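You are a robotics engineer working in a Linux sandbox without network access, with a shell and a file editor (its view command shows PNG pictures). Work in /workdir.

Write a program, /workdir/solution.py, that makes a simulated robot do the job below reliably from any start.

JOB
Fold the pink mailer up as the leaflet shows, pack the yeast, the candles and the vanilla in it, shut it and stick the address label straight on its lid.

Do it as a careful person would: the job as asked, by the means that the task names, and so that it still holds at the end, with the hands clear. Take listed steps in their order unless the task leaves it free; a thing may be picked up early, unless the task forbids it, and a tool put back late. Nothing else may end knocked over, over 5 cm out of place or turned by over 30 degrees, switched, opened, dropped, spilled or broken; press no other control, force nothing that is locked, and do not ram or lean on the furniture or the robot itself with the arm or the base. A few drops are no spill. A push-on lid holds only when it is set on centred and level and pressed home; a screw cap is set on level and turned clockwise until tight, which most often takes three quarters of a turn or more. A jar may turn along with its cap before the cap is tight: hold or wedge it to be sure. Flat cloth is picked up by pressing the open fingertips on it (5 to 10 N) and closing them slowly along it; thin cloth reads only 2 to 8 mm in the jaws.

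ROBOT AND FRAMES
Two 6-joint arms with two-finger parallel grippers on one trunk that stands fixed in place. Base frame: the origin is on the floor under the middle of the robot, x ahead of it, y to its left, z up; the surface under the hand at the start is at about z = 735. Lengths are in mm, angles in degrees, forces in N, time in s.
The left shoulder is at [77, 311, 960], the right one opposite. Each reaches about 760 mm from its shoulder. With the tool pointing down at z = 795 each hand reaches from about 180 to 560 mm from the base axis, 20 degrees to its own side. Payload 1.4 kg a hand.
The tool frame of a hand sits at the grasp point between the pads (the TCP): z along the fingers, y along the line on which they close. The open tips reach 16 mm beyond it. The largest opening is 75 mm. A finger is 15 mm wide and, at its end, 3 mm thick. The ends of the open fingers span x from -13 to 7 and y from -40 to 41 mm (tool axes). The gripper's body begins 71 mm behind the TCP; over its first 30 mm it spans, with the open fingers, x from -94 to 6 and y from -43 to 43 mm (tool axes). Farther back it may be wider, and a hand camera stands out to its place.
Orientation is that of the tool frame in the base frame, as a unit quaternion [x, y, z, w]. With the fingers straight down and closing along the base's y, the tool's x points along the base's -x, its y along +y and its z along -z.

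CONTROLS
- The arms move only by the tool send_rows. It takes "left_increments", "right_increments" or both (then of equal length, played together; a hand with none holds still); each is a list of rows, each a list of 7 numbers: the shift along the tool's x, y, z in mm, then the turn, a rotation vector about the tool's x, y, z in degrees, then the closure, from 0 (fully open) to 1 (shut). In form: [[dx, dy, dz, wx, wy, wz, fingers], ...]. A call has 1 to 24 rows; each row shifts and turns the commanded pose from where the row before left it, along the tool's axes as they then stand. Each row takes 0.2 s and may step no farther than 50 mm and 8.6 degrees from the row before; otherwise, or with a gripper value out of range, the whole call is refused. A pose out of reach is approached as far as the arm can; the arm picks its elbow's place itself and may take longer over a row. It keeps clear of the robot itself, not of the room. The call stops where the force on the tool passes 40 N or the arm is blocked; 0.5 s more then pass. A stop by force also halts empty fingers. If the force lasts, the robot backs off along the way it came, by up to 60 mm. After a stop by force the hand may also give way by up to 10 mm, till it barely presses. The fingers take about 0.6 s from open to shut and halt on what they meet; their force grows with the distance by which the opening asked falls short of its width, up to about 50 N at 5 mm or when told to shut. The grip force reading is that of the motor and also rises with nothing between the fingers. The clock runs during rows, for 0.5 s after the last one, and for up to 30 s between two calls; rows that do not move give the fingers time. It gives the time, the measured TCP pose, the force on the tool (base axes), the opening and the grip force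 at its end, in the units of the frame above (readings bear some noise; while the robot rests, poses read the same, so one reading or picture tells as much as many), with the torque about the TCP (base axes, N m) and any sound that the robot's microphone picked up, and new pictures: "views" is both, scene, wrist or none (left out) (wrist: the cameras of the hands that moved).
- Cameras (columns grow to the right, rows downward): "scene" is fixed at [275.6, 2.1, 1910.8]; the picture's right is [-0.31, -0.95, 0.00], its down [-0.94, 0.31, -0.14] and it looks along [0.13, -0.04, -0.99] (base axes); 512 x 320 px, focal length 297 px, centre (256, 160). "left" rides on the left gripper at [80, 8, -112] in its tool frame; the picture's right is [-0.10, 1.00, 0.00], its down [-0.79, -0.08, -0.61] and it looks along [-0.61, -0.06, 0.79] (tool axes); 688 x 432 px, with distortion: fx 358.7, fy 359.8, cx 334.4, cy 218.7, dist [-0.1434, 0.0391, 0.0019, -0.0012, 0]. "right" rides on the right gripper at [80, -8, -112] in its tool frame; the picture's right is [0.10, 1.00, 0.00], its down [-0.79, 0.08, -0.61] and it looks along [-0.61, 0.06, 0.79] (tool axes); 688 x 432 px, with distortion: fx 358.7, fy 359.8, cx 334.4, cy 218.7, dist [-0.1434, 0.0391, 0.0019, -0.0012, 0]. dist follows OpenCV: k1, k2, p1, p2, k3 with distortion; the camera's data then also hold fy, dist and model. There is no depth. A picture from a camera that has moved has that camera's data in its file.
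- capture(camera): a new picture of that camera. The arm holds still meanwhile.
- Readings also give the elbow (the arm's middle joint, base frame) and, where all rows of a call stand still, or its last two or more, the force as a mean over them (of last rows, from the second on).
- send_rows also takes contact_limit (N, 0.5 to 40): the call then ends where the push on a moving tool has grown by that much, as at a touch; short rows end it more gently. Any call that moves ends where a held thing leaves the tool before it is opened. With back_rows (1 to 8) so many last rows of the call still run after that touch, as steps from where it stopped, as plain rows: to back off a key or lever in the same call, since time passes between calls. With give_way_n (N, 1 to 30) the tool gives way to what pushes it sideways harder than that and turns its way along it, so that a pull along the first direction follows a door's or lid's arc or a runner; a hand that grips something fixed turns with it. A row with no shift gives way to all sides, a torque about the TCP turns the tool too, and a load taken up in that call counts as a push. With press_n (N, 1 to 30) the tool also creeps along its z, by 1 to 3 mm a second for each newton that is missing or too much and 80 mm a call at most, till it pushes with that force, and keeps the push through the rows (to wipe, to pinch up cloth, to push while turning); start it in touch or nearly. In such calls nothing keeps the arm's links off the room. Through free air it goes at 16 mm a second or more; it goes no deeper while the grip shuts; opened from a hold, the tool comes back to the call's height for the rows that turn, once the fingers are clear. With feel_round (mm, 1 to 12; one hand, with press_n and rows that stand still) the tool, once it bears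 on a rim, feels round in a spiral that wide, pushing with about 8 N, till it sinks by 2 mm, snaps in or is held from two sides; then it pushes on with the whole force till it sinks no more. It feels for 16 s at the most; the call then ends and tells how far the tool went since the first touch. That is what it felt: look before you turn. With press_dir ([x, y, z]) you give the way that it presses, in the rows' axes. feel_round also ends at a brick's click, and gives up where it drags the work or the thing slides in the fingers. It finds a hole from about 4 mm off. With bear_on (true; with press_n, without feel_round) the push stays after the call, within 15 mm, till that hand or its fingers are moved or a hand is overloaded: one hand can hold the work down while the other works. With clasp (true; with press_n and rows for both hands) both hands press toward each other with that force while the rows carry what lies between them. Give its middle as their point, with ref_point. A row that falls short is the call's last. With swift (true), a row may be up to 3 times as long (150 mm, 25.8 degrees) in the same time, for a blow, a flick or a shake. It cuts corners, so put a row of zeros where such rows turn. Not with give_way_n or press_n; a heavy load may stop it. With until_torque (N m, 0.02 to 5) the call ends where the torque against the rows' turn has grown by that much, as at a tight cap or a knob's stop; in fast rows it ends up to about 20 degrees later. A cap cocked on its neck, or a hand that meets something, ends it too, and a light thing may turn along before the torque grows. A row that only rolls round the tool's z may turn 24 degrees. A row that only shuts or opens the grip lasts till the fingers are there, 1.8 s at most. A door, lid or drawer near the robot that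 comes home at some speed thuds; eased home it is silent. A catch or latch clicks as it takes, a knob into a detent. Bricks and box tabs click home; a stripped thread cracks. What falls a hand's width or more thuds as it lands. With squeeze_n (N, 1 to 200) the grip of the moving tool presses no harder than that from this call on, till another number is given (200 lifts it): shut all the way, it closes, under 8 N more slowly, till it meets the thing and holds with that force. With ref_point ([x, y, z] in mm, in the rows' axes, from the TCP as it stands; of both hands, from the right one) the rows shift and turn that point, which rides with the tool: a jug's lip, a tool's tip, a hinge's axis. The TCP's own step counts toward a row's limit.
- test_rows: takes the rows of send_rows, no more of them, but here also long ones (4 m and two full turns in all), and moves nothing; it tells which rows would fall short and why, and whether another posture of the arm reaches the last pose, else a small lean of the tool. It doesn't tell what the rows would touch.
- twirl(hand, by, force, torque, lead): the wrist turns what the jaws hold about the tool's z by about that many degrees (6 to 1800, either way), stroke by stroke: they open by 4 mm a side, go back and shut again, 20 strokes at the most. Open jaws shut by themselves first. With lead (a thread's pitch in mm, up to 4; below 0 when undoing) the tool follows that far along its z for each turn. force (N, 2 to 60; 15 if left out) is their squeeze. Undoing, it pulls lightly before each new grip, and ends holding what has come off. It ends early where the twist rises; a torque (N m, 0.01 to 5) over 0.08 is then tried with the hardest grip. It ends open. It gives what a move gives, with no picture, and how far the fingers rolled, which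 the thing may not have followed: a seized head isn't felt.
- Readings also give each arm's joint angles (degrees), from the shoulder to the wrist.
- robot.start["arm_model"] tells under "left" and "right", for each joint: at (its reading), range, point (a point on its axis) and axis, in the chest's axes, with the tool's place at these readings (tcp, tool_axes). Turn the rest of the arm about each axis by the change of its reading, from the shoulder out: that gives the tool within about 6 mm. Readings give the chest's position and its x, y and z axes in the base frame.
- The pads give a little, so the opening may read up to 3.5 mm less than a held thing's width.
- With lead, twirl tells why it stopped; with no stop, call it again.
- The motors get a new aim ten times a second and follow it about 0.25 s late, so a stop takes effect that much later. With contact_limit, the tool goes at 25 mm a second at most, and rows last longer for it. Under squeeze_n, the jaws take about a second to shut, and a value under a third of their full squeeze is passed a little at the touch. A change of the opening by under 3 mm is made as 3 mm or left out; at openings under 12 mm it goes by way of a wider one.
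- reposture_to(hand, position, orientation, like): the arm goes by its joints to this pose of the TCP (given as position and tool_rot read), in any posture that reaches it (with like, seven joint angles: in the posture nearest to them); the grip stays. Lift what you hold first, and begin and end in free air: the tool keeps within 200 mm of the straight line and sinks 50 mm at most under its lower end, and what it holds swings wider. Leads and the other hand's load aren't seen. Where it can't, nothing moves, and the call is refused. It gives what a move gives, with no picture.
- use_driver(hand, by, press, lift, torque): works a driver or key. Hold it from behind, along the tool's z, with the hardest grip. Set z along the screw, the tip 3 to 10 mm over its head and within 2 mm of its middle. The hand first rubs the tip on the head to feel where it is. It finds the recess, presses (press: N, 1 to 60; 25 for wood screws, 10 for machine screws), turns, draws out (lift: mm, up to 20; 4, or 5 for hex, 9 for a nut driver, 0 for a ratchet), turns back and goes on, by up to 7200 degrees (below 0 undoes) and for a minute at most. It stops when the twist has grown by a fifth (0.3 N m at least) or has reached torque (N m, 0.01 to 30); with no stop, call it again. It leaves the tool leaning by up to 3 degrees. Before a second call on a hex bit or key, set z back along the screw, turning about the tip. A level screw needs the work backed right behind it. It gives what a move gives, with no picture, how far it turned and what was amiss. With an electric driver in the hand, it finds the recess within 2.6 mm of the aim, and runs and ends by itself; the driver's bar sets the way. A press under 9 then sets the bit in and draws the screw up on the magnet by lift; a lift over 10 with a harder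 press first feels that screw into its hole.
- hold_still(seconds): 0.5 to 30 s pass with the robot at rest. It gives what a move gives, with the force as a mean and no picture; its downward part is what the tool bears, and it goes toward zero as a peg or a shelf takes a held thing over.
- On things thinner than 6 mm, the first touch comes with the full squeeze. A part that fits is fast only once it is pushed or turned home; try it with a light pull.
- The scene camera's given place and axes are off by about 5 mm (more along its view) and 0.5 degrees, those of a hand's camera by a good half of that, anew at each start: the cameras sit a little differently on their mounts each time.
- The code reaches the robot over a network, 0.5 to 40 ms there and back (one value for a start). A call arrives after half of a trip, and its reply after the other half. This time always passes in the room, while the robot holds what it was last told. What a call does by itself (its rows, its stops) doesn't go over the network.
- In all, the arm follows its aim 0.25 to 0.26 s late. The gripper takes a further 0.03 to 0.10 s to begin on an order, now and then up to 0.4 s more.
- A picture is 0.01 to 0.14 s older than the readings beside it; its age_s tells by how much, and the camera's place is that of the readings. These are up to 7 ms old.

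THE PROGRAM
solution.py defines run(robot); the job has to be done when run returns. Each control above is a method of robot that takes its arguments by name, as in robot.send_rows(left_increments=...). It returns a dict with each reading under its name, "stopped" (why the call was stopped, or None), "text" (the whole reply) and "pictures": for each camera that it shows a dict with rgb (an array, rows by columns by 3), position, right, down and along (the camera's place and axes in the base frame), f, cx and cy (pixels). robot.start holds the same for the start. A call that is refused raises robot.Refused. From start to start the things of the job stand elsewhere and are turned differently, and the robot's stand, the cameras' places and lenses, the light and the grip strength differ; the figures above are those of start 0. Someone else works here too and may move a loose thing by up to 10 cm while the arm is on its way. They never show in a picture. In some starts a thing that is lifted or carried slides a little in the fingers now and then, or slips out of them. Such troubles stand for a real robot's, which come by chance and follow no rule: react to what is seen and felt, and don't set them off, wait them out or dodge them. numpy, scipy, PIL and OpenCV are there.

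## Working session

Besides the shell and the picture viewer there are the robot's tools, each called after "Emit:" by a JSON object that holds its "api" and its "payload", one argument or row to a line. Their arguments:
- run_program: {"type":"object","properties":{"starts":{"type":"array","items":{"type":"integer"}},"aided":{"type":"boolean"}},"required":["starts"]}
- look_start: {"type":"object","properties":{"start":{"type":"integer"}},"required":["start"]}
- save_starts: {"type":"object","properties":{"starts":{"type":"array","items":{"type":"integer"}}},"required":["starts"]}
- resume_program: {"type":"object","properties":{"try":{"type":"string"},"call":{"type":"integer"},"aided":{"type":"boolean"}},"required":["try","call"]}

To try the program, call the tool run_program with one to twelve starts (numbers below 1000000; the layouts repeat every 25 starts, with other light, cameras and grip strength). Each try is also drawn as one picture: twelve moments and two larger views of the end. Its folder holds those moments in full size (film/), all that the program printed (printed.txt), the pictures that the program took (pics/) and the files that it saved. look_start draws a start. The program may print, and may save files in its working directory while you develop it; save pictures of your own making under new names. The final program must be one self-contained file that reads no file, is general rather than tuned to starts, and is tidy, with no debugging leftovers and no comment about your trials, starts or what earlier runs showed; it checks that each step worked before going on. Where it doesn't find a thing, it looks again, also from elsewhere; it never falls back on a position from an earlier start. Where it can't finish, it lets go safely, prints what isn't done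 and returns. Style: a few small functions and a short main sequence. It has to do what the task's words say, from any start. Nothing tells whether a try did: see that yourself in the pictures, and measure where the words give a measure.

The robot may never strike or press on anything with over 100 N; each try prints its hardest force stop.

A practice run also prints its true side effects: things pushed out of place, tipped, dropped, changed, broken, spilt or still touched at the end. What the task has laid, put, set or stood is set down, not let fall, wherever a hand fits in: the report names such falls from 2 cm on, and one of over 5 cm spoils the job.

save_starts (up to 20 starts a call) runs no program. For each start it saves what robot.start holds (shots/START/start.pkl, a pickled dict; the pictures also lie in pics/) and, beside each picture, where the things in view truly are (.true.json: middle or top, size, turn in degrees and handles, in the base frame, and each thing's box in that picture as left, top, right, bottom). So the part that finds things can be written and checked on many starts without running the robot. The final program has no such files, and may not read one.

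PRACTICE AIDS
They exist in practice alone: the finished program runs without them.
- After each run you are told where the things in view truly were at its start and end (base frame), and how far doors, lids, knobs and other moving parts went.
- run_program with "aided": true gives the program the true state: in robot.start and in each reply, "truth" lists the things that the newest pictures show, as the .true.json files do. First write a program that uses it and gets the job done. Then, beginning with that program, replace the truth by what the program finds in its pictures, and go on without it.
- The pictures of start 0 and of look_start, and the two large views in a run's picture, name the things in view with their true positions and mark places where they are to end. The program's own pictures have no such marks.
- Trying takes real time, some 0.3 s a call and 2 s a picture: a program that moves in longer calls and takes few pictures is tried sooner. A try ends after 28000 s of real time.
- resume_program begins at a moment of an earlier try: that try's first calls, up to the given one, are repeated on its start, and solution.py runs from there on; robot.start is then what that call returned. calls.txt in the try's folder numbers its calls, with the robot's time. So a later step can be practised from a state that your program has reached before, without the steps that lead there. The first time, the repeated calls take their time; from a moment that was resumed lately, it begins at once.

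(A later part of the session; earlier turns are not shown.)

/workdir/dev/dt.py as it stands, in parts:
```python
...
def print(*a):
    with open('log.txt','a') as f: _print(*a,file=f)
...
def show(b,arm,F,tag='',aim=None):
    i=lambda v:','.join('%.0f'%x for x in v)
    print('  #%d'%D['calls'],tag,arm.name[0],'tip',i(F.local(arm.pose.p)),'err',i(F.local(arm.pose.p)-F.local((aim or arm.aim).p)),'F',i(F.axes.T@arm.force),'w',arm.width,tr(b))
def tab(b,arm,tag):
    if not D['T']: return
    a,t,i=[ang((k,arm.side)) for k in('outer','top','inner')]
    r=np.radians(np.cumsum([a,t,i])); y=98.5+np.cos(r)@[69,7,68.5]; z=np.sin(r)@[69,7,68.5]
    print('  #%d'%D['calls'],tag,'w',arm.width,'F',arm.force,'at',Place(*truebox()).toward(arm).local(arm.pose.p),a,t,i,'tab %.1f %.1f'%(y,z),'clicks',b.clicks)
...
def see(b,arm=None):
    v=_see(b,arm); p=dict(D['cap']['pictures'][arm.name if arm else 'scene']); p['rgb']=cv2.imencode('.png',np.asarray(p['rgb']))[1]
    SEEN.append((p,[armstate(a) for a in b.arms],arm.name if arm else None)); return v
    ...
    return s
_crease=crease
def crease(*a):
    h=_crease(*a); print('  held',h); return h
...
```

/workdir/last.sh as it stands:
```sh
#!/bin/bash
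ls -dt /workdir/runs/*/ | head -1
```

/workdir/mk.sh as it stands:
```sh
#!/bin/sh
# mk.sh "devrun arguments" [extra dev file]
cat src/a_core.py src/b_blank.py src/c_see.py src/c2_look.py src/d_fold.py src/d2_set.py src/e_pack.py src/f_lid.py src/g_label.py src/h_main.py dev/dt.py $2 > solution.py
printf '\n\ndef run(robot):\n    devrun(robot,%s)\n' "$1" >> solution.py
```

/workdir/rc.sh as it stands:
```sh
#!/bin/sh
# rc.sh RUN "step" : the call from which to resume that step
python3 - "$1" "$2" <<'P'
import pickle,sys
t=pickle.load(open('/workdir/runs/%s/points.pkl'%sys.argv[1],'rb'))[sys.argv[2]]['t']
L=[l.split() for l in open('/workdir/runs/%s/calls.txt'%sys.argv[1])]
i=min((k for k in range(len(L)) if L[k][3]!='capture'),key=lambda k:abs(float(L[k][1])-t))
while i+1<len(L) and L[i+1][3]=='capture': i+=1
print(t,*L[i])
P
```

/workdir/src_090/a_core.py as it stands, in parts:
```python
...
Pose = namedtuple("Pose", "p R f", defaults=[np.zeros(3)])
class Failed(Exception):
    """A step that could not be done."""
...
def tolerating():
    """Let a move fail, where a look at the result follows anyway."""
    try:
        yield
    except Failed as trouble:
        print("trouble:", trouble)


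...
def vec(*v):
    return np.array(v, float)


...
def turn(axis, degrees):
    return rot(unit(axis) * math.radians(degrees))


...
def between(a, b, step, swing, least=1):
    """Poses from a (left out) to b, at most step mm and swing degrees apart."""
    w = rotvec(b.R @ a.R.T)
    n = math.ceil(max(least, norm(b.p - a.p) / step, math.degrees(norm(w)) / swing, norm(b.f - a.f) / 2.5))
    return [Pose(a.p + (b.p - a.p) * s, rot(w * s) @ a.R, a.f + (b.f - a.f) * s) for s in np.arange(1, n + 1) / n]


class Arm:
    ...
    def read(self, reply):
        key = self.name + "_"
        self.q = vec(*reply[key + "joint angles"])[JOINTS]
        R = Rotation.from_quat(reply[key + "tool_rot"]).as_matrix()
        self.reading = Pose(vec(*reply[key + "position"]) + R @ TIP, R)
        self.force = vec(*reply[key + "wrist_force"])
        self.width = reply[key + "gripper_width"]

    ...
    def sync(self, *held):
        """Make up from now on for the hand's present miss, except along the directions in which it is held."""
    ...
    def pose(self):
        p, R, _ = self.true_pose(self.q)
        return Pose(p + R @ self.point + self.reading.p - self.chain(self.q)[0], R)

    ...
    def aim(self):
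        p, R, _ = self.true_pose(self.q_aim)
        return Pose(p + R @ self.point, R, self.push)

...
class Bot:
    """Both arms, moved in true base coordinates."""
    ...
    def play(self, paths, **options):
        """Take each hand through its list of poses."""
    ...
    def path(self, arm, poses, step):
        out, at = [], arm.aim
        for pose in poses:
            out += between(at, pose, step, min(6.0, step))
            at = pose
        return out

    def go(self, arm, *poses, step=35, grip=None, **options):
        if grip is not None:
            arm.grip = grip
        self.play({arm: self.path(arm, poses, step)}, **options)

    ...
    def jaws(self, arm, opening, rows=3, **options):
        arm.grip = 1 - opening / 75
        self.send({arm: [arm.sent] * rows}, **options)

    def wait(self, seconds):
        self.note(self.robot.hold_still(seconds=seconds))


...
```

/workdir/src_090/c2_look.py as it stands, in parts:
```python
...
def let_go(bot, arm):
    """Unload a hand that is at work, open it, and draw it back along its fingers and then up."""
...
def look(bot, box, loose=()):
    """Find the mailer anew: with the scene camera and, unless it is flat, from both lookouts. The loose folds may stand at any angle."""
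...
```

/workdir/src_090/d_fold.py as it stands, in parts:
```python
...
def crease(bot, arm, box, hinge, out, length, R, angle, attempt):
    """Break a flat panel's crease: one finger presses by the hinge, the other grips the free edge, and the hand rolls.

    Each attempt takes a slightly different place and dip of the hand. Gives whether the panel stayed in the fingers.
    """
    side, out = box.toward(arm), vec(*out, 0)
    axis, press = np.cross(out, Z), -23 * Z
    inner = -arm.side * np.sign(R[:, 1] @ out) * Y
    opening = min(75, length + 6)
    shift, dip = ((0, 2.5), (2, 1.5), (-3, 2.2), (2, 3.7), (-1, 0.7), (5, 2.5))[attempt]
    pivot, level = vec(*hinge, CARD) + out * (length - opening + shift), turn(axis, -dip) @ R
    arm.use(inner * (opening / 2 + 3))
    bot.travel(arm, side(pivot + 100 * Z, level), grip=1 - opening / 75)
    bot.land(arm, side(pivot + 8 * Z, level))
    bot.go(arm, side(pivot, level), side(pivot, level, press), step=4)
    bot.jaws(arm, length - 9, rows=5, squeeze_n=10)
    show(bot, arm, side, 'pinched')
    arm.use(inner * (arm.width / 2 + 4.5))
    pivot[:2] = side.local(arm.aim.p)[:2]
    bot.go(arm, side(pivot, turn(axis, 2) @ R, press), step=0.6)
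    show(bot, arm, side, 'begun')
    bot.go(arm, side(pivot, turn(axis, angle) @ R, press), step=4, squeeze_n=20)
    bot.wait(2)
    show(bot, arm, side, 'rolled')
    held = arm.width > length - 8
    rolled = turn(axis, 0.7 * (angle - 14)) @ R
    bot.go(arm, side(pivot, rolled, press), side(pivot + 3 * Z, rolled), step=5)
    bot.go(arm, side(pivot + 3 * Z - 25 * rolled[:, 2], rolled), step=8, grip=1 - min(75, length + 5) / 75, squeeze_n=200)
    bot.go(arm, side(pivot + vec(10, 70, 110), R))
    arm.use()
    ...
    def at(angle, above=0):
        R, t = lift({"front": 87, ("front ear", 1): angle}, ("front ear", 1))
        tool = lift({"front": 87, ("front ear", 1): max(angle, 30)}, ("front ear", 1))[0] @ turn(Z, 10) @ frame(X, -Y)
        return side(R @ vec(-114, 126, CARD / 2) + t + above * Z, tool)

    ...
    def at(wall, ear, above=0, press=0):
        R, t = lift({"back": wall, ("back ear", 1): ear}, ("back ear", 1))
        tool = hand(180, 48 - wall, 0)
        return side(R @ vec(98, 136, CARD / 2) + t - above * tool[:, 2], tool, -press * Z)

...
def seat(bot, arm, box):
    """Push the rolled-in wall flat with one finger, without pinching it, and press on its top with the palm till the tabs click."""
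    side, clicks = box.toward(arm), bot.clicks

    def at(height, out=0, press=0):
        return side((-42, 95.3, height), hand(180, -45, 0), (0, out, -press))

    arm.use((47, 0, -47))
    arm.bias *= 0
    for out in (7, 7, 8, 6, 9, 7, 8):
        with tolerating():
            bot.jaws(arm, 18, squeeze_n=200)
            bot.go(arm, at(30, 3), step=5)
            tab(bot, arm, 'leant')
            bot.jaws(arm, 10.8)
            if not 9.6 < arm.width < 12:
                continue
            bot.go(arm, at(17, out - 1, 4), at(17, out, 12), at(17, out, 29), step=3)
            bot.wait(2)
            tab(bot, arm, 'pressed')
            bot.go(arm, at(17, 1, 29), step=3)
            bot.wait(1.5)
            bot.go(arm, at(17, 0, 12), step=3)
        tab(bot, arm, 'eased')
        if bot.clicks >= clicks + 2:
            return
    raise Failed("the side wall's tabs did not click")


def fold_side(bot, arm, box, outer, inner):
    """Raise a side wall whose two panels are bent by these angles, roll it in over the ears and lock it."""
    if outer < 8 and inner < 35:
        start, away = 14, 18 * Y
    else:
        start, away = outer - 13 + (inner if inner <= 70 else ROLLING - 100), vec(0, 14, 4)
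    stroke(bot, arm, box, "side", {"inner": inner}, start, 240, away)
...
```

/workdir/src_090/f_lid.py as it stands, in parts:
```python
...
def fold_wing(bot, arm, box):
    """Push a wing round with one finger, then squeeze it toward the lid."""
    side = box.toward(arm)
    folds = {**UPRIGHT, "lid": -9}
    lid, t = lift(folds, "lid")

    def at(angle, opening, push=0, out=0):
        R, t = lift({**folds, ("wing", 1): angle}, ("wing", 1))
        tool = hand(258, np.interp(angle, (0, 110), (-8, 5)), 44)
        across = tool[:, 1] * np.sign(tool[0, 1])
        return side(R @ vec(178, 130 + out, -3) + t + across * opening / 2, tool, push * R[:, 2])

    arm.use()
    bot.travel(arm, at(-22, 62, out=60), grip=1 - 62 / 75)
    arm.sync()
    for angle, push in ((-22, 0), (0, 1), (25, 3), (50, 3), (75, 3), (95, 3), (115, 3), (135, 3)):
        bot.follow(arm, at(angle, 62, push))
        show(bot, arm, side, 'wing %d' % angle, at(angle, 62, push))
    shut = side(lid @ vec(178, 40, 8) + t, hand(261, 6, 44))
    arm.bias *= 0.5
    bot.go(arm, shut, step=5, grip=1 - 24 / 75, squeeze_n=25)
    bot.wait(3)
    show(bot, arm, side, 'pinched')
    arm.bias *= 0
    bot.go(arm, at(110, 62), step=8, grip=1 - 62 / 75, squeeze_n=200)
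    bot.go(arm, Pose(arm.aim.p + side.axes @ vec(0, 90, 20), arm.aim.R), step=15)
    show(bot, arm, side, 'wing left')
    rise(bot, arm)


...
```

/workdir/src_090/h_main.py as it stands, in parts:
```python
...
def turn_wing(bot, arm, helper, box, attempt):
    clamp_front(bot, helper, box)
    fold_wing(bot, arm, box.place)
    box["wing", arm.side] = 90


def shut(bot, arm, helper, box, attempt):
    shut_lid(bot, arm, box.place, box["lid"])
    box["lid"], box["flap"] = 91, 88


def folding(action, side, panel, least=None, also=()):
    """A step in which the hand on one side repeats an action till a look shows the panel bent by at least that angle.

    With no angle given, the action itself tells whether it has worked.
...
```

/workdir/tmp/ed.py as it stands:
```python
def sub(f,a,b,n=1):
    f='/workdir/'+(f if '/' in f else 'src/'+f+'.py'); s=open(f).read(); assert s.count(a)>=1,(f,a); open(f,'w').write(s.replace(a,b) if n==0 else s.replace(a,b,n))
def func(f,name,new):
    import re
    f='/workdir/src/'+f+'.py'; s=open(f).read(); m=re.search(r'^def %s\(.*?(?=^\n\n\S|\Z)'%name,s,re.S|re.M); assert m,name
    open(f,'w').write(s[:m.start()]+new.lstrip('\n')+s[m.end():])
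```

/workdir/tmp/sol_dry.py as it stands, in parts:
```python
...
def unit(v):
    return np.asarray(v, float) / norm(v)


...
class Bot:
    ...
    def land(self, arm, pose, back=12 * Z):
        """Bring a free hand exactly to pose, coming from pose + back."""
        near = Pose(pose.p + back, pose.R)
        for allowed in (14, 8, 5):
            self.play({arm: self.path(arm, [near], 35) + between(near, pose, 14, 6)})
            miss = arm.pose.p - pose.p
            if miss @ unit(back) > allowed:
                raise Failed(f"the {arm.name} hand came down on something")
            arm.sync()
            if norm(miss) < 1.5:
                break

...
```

```bash
cd /workdir && cat > tmp/e1.py <<'E'
exec(open('/workdir/tmp/ed.py').read())
sub('f_lid','''    bot.go(arm, shut, step=5, grip=1 - 24 / 75, squeeze_n=25)''','''    bot.go(arm, shut, step=5, grip=1 - 19 / 75, squeeze_n=25)''')
sub('f_lid','''    bot.go(arm, at(110, 62), step=8, grip=1 - 62 / 75, squeeze_n=200)
    bot.go(arm, Pose(arm.aim.p + side.axes @ vec(0, 90, 20), arm.aim.R), step=15)
''','''    bot.go(arm, Pose(shut.p + 22 * side.axes[:, 1], shut.R), step=8, grip=1 - 30 / 75)  # any wider, and the wing would wedge between the jaws
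    show(bot, arm, side, 'eased')
    bot.go(arm, at(100, 44), step=8, grip=1 - 44 / 75, squeeze_n=200)
    show(bot, arm, side, 'opened')
    bot.go(arm, Pose(arm.aim.p + side.axes @ vec(0, 85, 20), arm.aim.R), step=15)
''')
sub('d_fold','''        if bot.clicks >= clicks + 2:
            return
    raise Failed("the side wall's tabs did not click")
''','''        if bot.clicks >= clicks + 2:
            break
    else:
        raise Failed("the side wall's tabs did not click")
    with tolerating():
        bot.jaws(arm, 17)
        bot.go(arm, at(19, 0, 27), step=3)
        bot.wait(1.5)
        tab(bot, arm, 'home')
        bot.go(arm, at(19, 0, 10), step=3)
''')
sub('d_fold','''    bot.go(arm, side(pivot, turn(axis, 2) @ R, press), step=0.6)
    show(bot, arm, side, 'begun')
''','''    for roll, squeeze in ((2, 10), (5, 11), (8, 13), (12, 15), (17, 18)):
        bot.go(arm, side(pivot, turn(axis, roll) @ R, press), step=0.7, squeeze_n=squeeze)
        show(bot, arm, side, 'begun')
''')
sub('h_main','''def shut(bot, arm, helper, box, attempt):
''','''def shut(bot, arm, helper, box, attempt):
    if attempt % 2 and box["lid"] < 30:  # a wing may have caught on its wall
        for pair in (bot.arms, bot.arms[::-1]):
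            turn_wing(bot, *pair, box, attempt)
            for each in pair:
                let_go(bot, each)
            look(bot, box)
''')
E
python3 tmp/e1.py; sh mk.sh "truth=False,resume='090_start43',stop='push the blank on'"
```

```text
(no output)
```

Emit:
{"api": "resume_program", "payload": {
  "try": "090_start43",
  "call": 281,
  "aided": true
}}

```text
start 43: the program ran to its end; ended at 481 s after 44 calls; force stops 0; side effects: none; picture: runs/091_start43/film.png
truly, at the start (base frame, mm): pink mailer middle [317.0, -53.0, 736.0], turned -97.0 degrees; yeast middle [418.0, 411.0, 745.0], turned -24.0 degrees; pink mailer inside top [321.0, -54.0, 738.0], turned -97.0 degrees; candles middle [462.0, 224.0, 744.0], turned 106.0 degrees; vanilla middle [319.0, 394.0, 744.0], turned -59.0 degrees; address label middle [466.0, -380.0, 810.0], turned -80.0 degrees; pink mailer front wall middle [222.0, -42.0, 736.0], turned to 0.0 degrees (shut 90.0, open 0.0); pink mailer right front ear middle [209.0, -164.0, 736.0], turned to -0.0 degrees (shut 90.0, open 0.0); pink mailer back wall middle [412.0, -64.0, 736.0], turned to -0.0 degrees (shut 90.0, open 0.0); pink mailer right outer wall middle [301.0, -185.0, 736.0], turned to 0.0 degrees (shut 90.0, open 0.0); pink mailer left front ear middle [237.0, 80.0, 736.0], turned to -0.0 degrees (shut 90.0, open 0.0); pink mailer left outer wall middle [332.0, 79.0, 736.0], turned to 0.0 degrees (shut 90.0, open 0.0); pink mailer left inner wall middle [341.0, 154.0, 736.0], turned to 0.0 degrees (shut 90.0, open 0.0); pink mailer right wall top middle [297.0, -223.0, 736.0], turned to 0.0 degrees (shut 90.0, open 0.0); pink mailer left wall top middle [337.0, 117.0, 736.0],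 turned to 0.0 degrees (shut 90.0, open 0.0); pink mailer right back ear middle [397.0, -186.0, 736.0], turned to 0.0 degrees (shut 90.0, open 0.0)
truly, at the end (base frame, mm): pink mailer middle [354.0, 18.0, 737.0], turned -96.0 degrees; yeast middle [428.0, 345.0, 745.0], turned -89.0 degrees; pink mailer inside top [358.0, 18.0, 738.0], turned -96.0 degrees; candles middle [624.0, 344.0, 744.0], turned 91.0 degrees; vanilla middle [522.0, 345.0, 744.0], turned -90.0 degrees; address label middle [466.0, -380.0, 810.0], turned -80.0 degrees; pink mailer right inner wall middle [332.0, -187.0, 749.0], turned to 21.1 degrees (shut 90.0, open 0.0); pink mailer left inner wall middle [375.0, 223.0, 749.0], turned to 21.9 degrees (shut 90.0, open 0.0); pink mailer right wall top middle [336.0, -152.0, 737.0], turned to -0.4 degrees (shut 90.0, open 0.0); pink mailer left wall top middle [372.0, 188.0, 737.0], turned to 0.1 degrees (shut 90.0, open 0.0); pink mailer left front ear middle [272.0, 150.0, 737.0], turned to 0.0 degrees (shut 90.0, open 0.0); pink mailer right outer wall middle [340.0, -114.0, 737.0], turned to 0.1 degrees (shut 90.0, open 0.0); pink mailer right front ear middle [247.0, -94.0, 737.0], turned to 0.2 degrees (shut 90.0, open 0.0); pink mailer left outer wall middle [368.0, 151.0, 737.0], turned to 0.0 degrees (shut 90.0, open 0.0); pink mailer right back ear middle [426.0, -113.0, 760.0], turned to 0.1 degrees (shut 90.0, open 0.0); pink mailer right lid wing middle [495.0, -110.0, 827.0], turned to 0.0 degrees (shut 90.0, open 0.0)
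truly, parts that move: pink mailer front wall turns from 90 (shut) to 0 (open) degrees: 0 at the start, 0 to 0.1 on the way, 0.1 at the end; pink mailer right front ear turns from 90 (shut) to 0 (open) degrees: -0 at the start, -0 to 0.2 on the way, 0.2 at the end; pink mailer back wall turns from 90 (shut) to 0 (open) degrees: -0 at the start, -0 to 92.8 on the way, 44.3 at the end; pink mailer right outer wall turns from 90 (shut) to 0 (open) degrees: 0 at the start, 0 to 0.3 on the way, 0.1 at the end; pink mailer left front ear turns from 90 (shut) to 0 (open) degrees: -0 at the start, -0 to 0.1 on the way, 0 at the end; pink mailer left outer wall turns from 90 (shut) to 0 (open) degrees: 0 at the start, -1.2 to 0.1 on the way, 0 at the end; pink mailer left inner wall turns from 90 (shut) to 0 (open) degrees: 0 at the start, 0 to 45.1 on the way, 21.9 at the end; pink mailer right wall top turns from 90 (shut) to 0 (open) degrees: 0 at the start, -0.4 to 0.2 on the way, -0.4 at the end
```

```bash
cd /workdir; grep -E 'pinched|begun|rolled|look|resume' $(./last.sh)/log.txt | sed 's/ M[0-9].*t\([0-9]*\) / t\1 /; s/  #[0-9]* //; s/[LR]i=2. *//g' | cut -c1-100 | head -40
```

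```text
resume lift the lid 396.7 396.8
== lift the lid  resume call 282  t=397
pinched l tip 56,118,7 err -4,2,4 F 0,-0,29 w 66.5 t0 
begun l tip 57,117,7 err -3,1,4 F 2,-1,24 w 66.5 t0 B=4 eLB=3
begun l tip 58,116,6 err -3,0,3 F 1,-0,24 w 66.5 t0 B=6 eLB=5
begun l tip 58,116,6 err -2,0,3 F 1,-1,24 w 66.2 t0 B=9 eLB=8
begun l tip 58,116,7 err -2,0,4 F 2,0,23 w 66.0 t0 B=12 eLB=9
begun l tip 61,116,6 err 1,-0,3 F 2,1,22 w 61.5 t0 B=16 eLB=10
rolled l tip 60,118,2 err -1,2,-1 F -1,1,25 w 61.2 t0 B=50 eLB=8
#325 look11 [359.2   6.2  -6.4] off [-0.2  0.2  0.3] B=44 
== push the blank on  resume call 326  t=481
```

```bash
cd /workdir && cat > tmp/e1.py <<'E'
exec(open('/workdir/tmp/ed.py').read())
sub('d_fold','((0, 2.5), (2, 1.5), (-3, 2.2), (2, 3.7), (-1, 0.7), (5, 2.5))','((0, 2.5), (1, 1.5), (4, 2), (1, 0.8), (2, 3.5), (-1, 1.7))')
sub('dev/dt.py','_crease=crease\n','''_land=Bot.land
def land_(b,arm,pose,back=12*Z):
    try: _land(b,arm,pose,back)
    except Failed:
        print('  land miss',arm.pose.p-pose.p,'F',b.left.force,b.right.force,'other',[a.pose.p-a.aim.p for a in b.arms if a is not arm],'q',arm.q,arm.q_aim,arm.bias); raise
Bot.land=land_
_crease=crease
''')
E
python3 tmp/e1.py; ./rc.sh 090_start48 "stick on the label"; ./rc.sh 090_start33 "lock the left wall"; cat > tmp/x.py <<'E'
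def land_(b,arm,pose,back=12*Z):
    near = Pose(pose.p + back, pose.R)
    for allowed in (14, 8, 5, 5):
        b.play({arm: b.path(arm, [near], 35) + between(near, pose, 14, 6)})
        print('  land miss',arm.pose.p-pose.p,'F',b.left.force,b.right.force,'other',[a.pose.p-a.aim.p for a in b.arms if a is not arm],'q',arm.q,arm.q_aim-arm.q,arm.bias)
        arm.sync()
    see(b); see(b,b.left); see(b,b.right)
Bot.land=land_
E
sh mk.sh "truth=False,resume='090_start48'" tmp/x.py
```

```text
1385.1 903 1385.2 s capture
875.7 562 875.8 s capture
```

Emit:
{"api": "resume_program", "payload": {
  "try": "090_start48",
  "call": 903,
  "aided": true
}}

```text
start 48: the program ran to its end; ended at 1485 s after 59 calls; force stops 1, the hardest at 42 N; side effects: none; picture: runs/092_start48/film.png
truly, at the start (base frame, mm): pink mailer middle [410.0, -183.0, 736.0], turned -104.0 degrees; yeast middle [331.0, 130.0, 745.0], turned 25.0 degrees; pink mailer inside top [414.0, -184.0, 738.0], turned -104.0 degrees; candles middle [594.0, 62.0, 744.0], turned -138.0 degrees; vanilla middle [476.0, 150.0, 744.0], turned -73.0 degrees; address label middle [566.0, -504.0, 810.0], turned -70.0 degrees; pink mailer right front ear middle [288.0, -279.0, 736.0], turned to -0.0 degrees (shut 90.0, open 0.0); pink mailer right outer wall middle [378.0, -312.0, 736.0], turned to 0.0 degrees (shut 90.0, open 0.0); pink mailer right wall top middle [369.0, -349.0, 736.0], turned to 0.0 degrees (shut 90.0, open 0.0); pink mailer right inner wall middle [360.0, -385.0, 736.0], turned to 0.0 degrees (shut 90.0, open 0.0); pink mailer front wall middle [317.0, -160.0, 736.0], turned to 0.0 degrees (shut 90.0, open 0.0); pink mailer right back ear middle [472.0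, -325.0, 736.0], turned to 0.0 degrees (shut 90.0, open 0.0); pink mailer back wall middle [503.0, -207.0, 736.0], turned to -0.0 degrees (shut 90.0, open 0.0); pink mailer left front ear middle [348.0, -41.0, 736.0], turned to -0.0 degrees (shut 90.0, open 0.0); pink mailer right lid wing middle [568.0, -339.0, 736.0], turned to 0.0 degrees (shut 90.0, open 0.0); pink mailer left outer wall middle [442.0, -54.0, 736.0], turned to 0.0 degrees (shut 90.0, open 0.0)
truly, at the end (base frame, mm): pink mailer middle [460.0, -33.0, 736.0], turned -68.0 degrees; address label middle [467.0, -54.0, 805.0], turned -69.0 degrees
truly, parts that move: pink mailer right front ear turns from 90 (shut) to 0 (open) degrees: -0 at the start, -19.6 to 155.1 on the way, 89.5 at the end; pink mailer right outer wall turns from 90 (shut) to 0 (open) degrees: 0 at the start, -0.9 to 90.5 on the way, 89.6 at the end; pink mailer right wall top turns from 90 (shut) to 0 (open) degrees: 0 at the start, 0 to 93 on the way, 91.1 at the end; pink mailer right inner wall turns from 90 (shut) to 0 (open) degrees: 0 at the start, 0 to 138.2 on the way, 88.3 at the end; pink mailer front wall turns from 90 (shut) to 0 (open) degrees: 0 at the start, 0 to 143.6 on the way, 89.3 at the end; pink mailer right back ear turns from 90 (shut) to 0 (open) degrees: 0 at the start, -1.4 to 153.6 on the way, 89.6 at the end; pink mailer back wall turns from 90 (shut) to 0 (open) degrees: -0 at the start, -0 to 111.5 on the way, 91.1 at the end; pink mailer left front ear turns from 90 (shut) to 0 (open) degrees: -0 at the start, -19.6 to 154.3 on the way, 89.5 at the end
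```

```bash
cd /workdir; tail -12 $(./last.sh)/log.txt | cut -c1-260
```

```text
hanging [-2.1 -3.1 -0.8] [94.9 49.1 -3.1]
  #928 laid tip [-31.6   0.2  85.7] F [ 1.2 -1.4  1.7] w 0.4 [ 1.7 -0.  82. ] yaw -0.5 tilt 5 [805.0, 830.0]
  land miss [-8.2 -1.2 -7.5] F [ 1.1 -0.1  1.1] [ 0.5 -0.4  1. ] other [array([-3.4,  1.9,  1.1])] q [30.2 45.9 82.  19.2 73.4 51.3] [-0.2 -0.8 -0.1 -0.9  1.1 -0.3] [ 0.  0.  0. -0. -0.  0.]
  land miss [-0.3  1.5 -6.6] F [-1.4  1.6  0.5] [ 0.3 -0.1  1.2] other [array([-3.3,  1.7,  1.1])] q [29.9 45.5 82.6 17.4 74.6 50.6] [ 0.1 -0.4 -0.7  0.9 -0.1  0.4] [-0.2 -0.8 -0.1 -0.9  1.1 -0.3]
  land miss [ 1.3 -0.   2.9] F [-2.6  0.9  0.5] [ 0.5 -0.1  0.6] other [array([-3.3,  1.9,  1.1])] q [29.9 45.1 81.1 19.2 74.5 51.6] [ 0.1 -0.   0.8 -0.9 -0.  -0.6] [-0.2 -1.3 -0.9  0.1  1.   0.1]
  land miss [ 1.9 -0.9  3.6] F [-2.4  1.7  0.7] [ 0.4 -0.8  1.2] other [array([-3.4,  1.9,  1. ])] q [30.  44.8 81.6 18.3 74.5 50.5] [-0.   0.3  0.3  0.  -0.   0.5] [-0.1 -1.3 -0.1 -0.8  1.  -0.5]
  #937 pinned tip [28.1 -0.2 74.7] F [ 0.7 -1.2  8.1] w 0.0 [ 1.7 -0.  82. ] yaw -0.5 tilt 5 [805.0, 830.0]
  #940 off tip [-85.   -3.1 160.1] F [-0.4 -0.6 -0.5] w 20.4 [-1.8 -0.7 72. ] yaw -1.5 tilt 5 [805.0, 809.0]
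  #952 dabbed tip [-44.7   2.  163.5] F [-0.1 -0.1 -0.8] w 0.0 [-4.7 -5.  70. ] yaw -1.5 tilt 2 [803.0, 807.0]
#959 look31 [465.5 -34.   22.6] off [ 0.1 -0.2  0.4] F=89 B=91 lid=91 flap=88 eLF=90 eLB=90 wL=89 Lo=90 Lt=90 Li=90 eRF=90 eRB=90 wR=89 Ro=90 Rt=91 Ri=88 
  #962 stuck address label est [471.7 -54.2  21.3] off [-0.9  0.7] 0.1 z 805.0 tilt 2 w 75.0 inbox [ -1.4 -22.1] -1
END t=1485 M465,-34 y22 t0
```

```bash
cd /workdir && cat > tmp/e1.py <<'E'
exec(open('/workdir/tmp/ed.py').read())
sub('a_core','''        near = Pose(pose.p + back, pose.R)
''','''        near, short = Pose(pose.p + back, pose.R), np.inf
''')
sub('a_core','''            if miss @ unit(back) > allowed:
''','''            short = min(short, miss @ unit(back))
            if short > allowed:
''')
E
python3 tmp/e1.py; sh mk.sh ""; cp solution.py tmp/sol_dry.py; python3 dev/dry2.py 2 9 2>&1 | tail -8 | cut -c1-200; sh mk.sh "truth=False"
```

```text
## 2 t=1202 calls 743 pics 122 edge 196 station [356. -42.   0.] hanging [0. 0. 0.] [92. 51.  0.] views 7 10 10 10
   shut the lid/shut_lid r J3 3
## 9 t=1188 calls 729 pics 121 edge 252 station [372. -42.   0.] hanging [0. 0. 0.] [92. 51.  0.] views 7 10 10 10
   shut the lid/shut_lid r J3 3
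```

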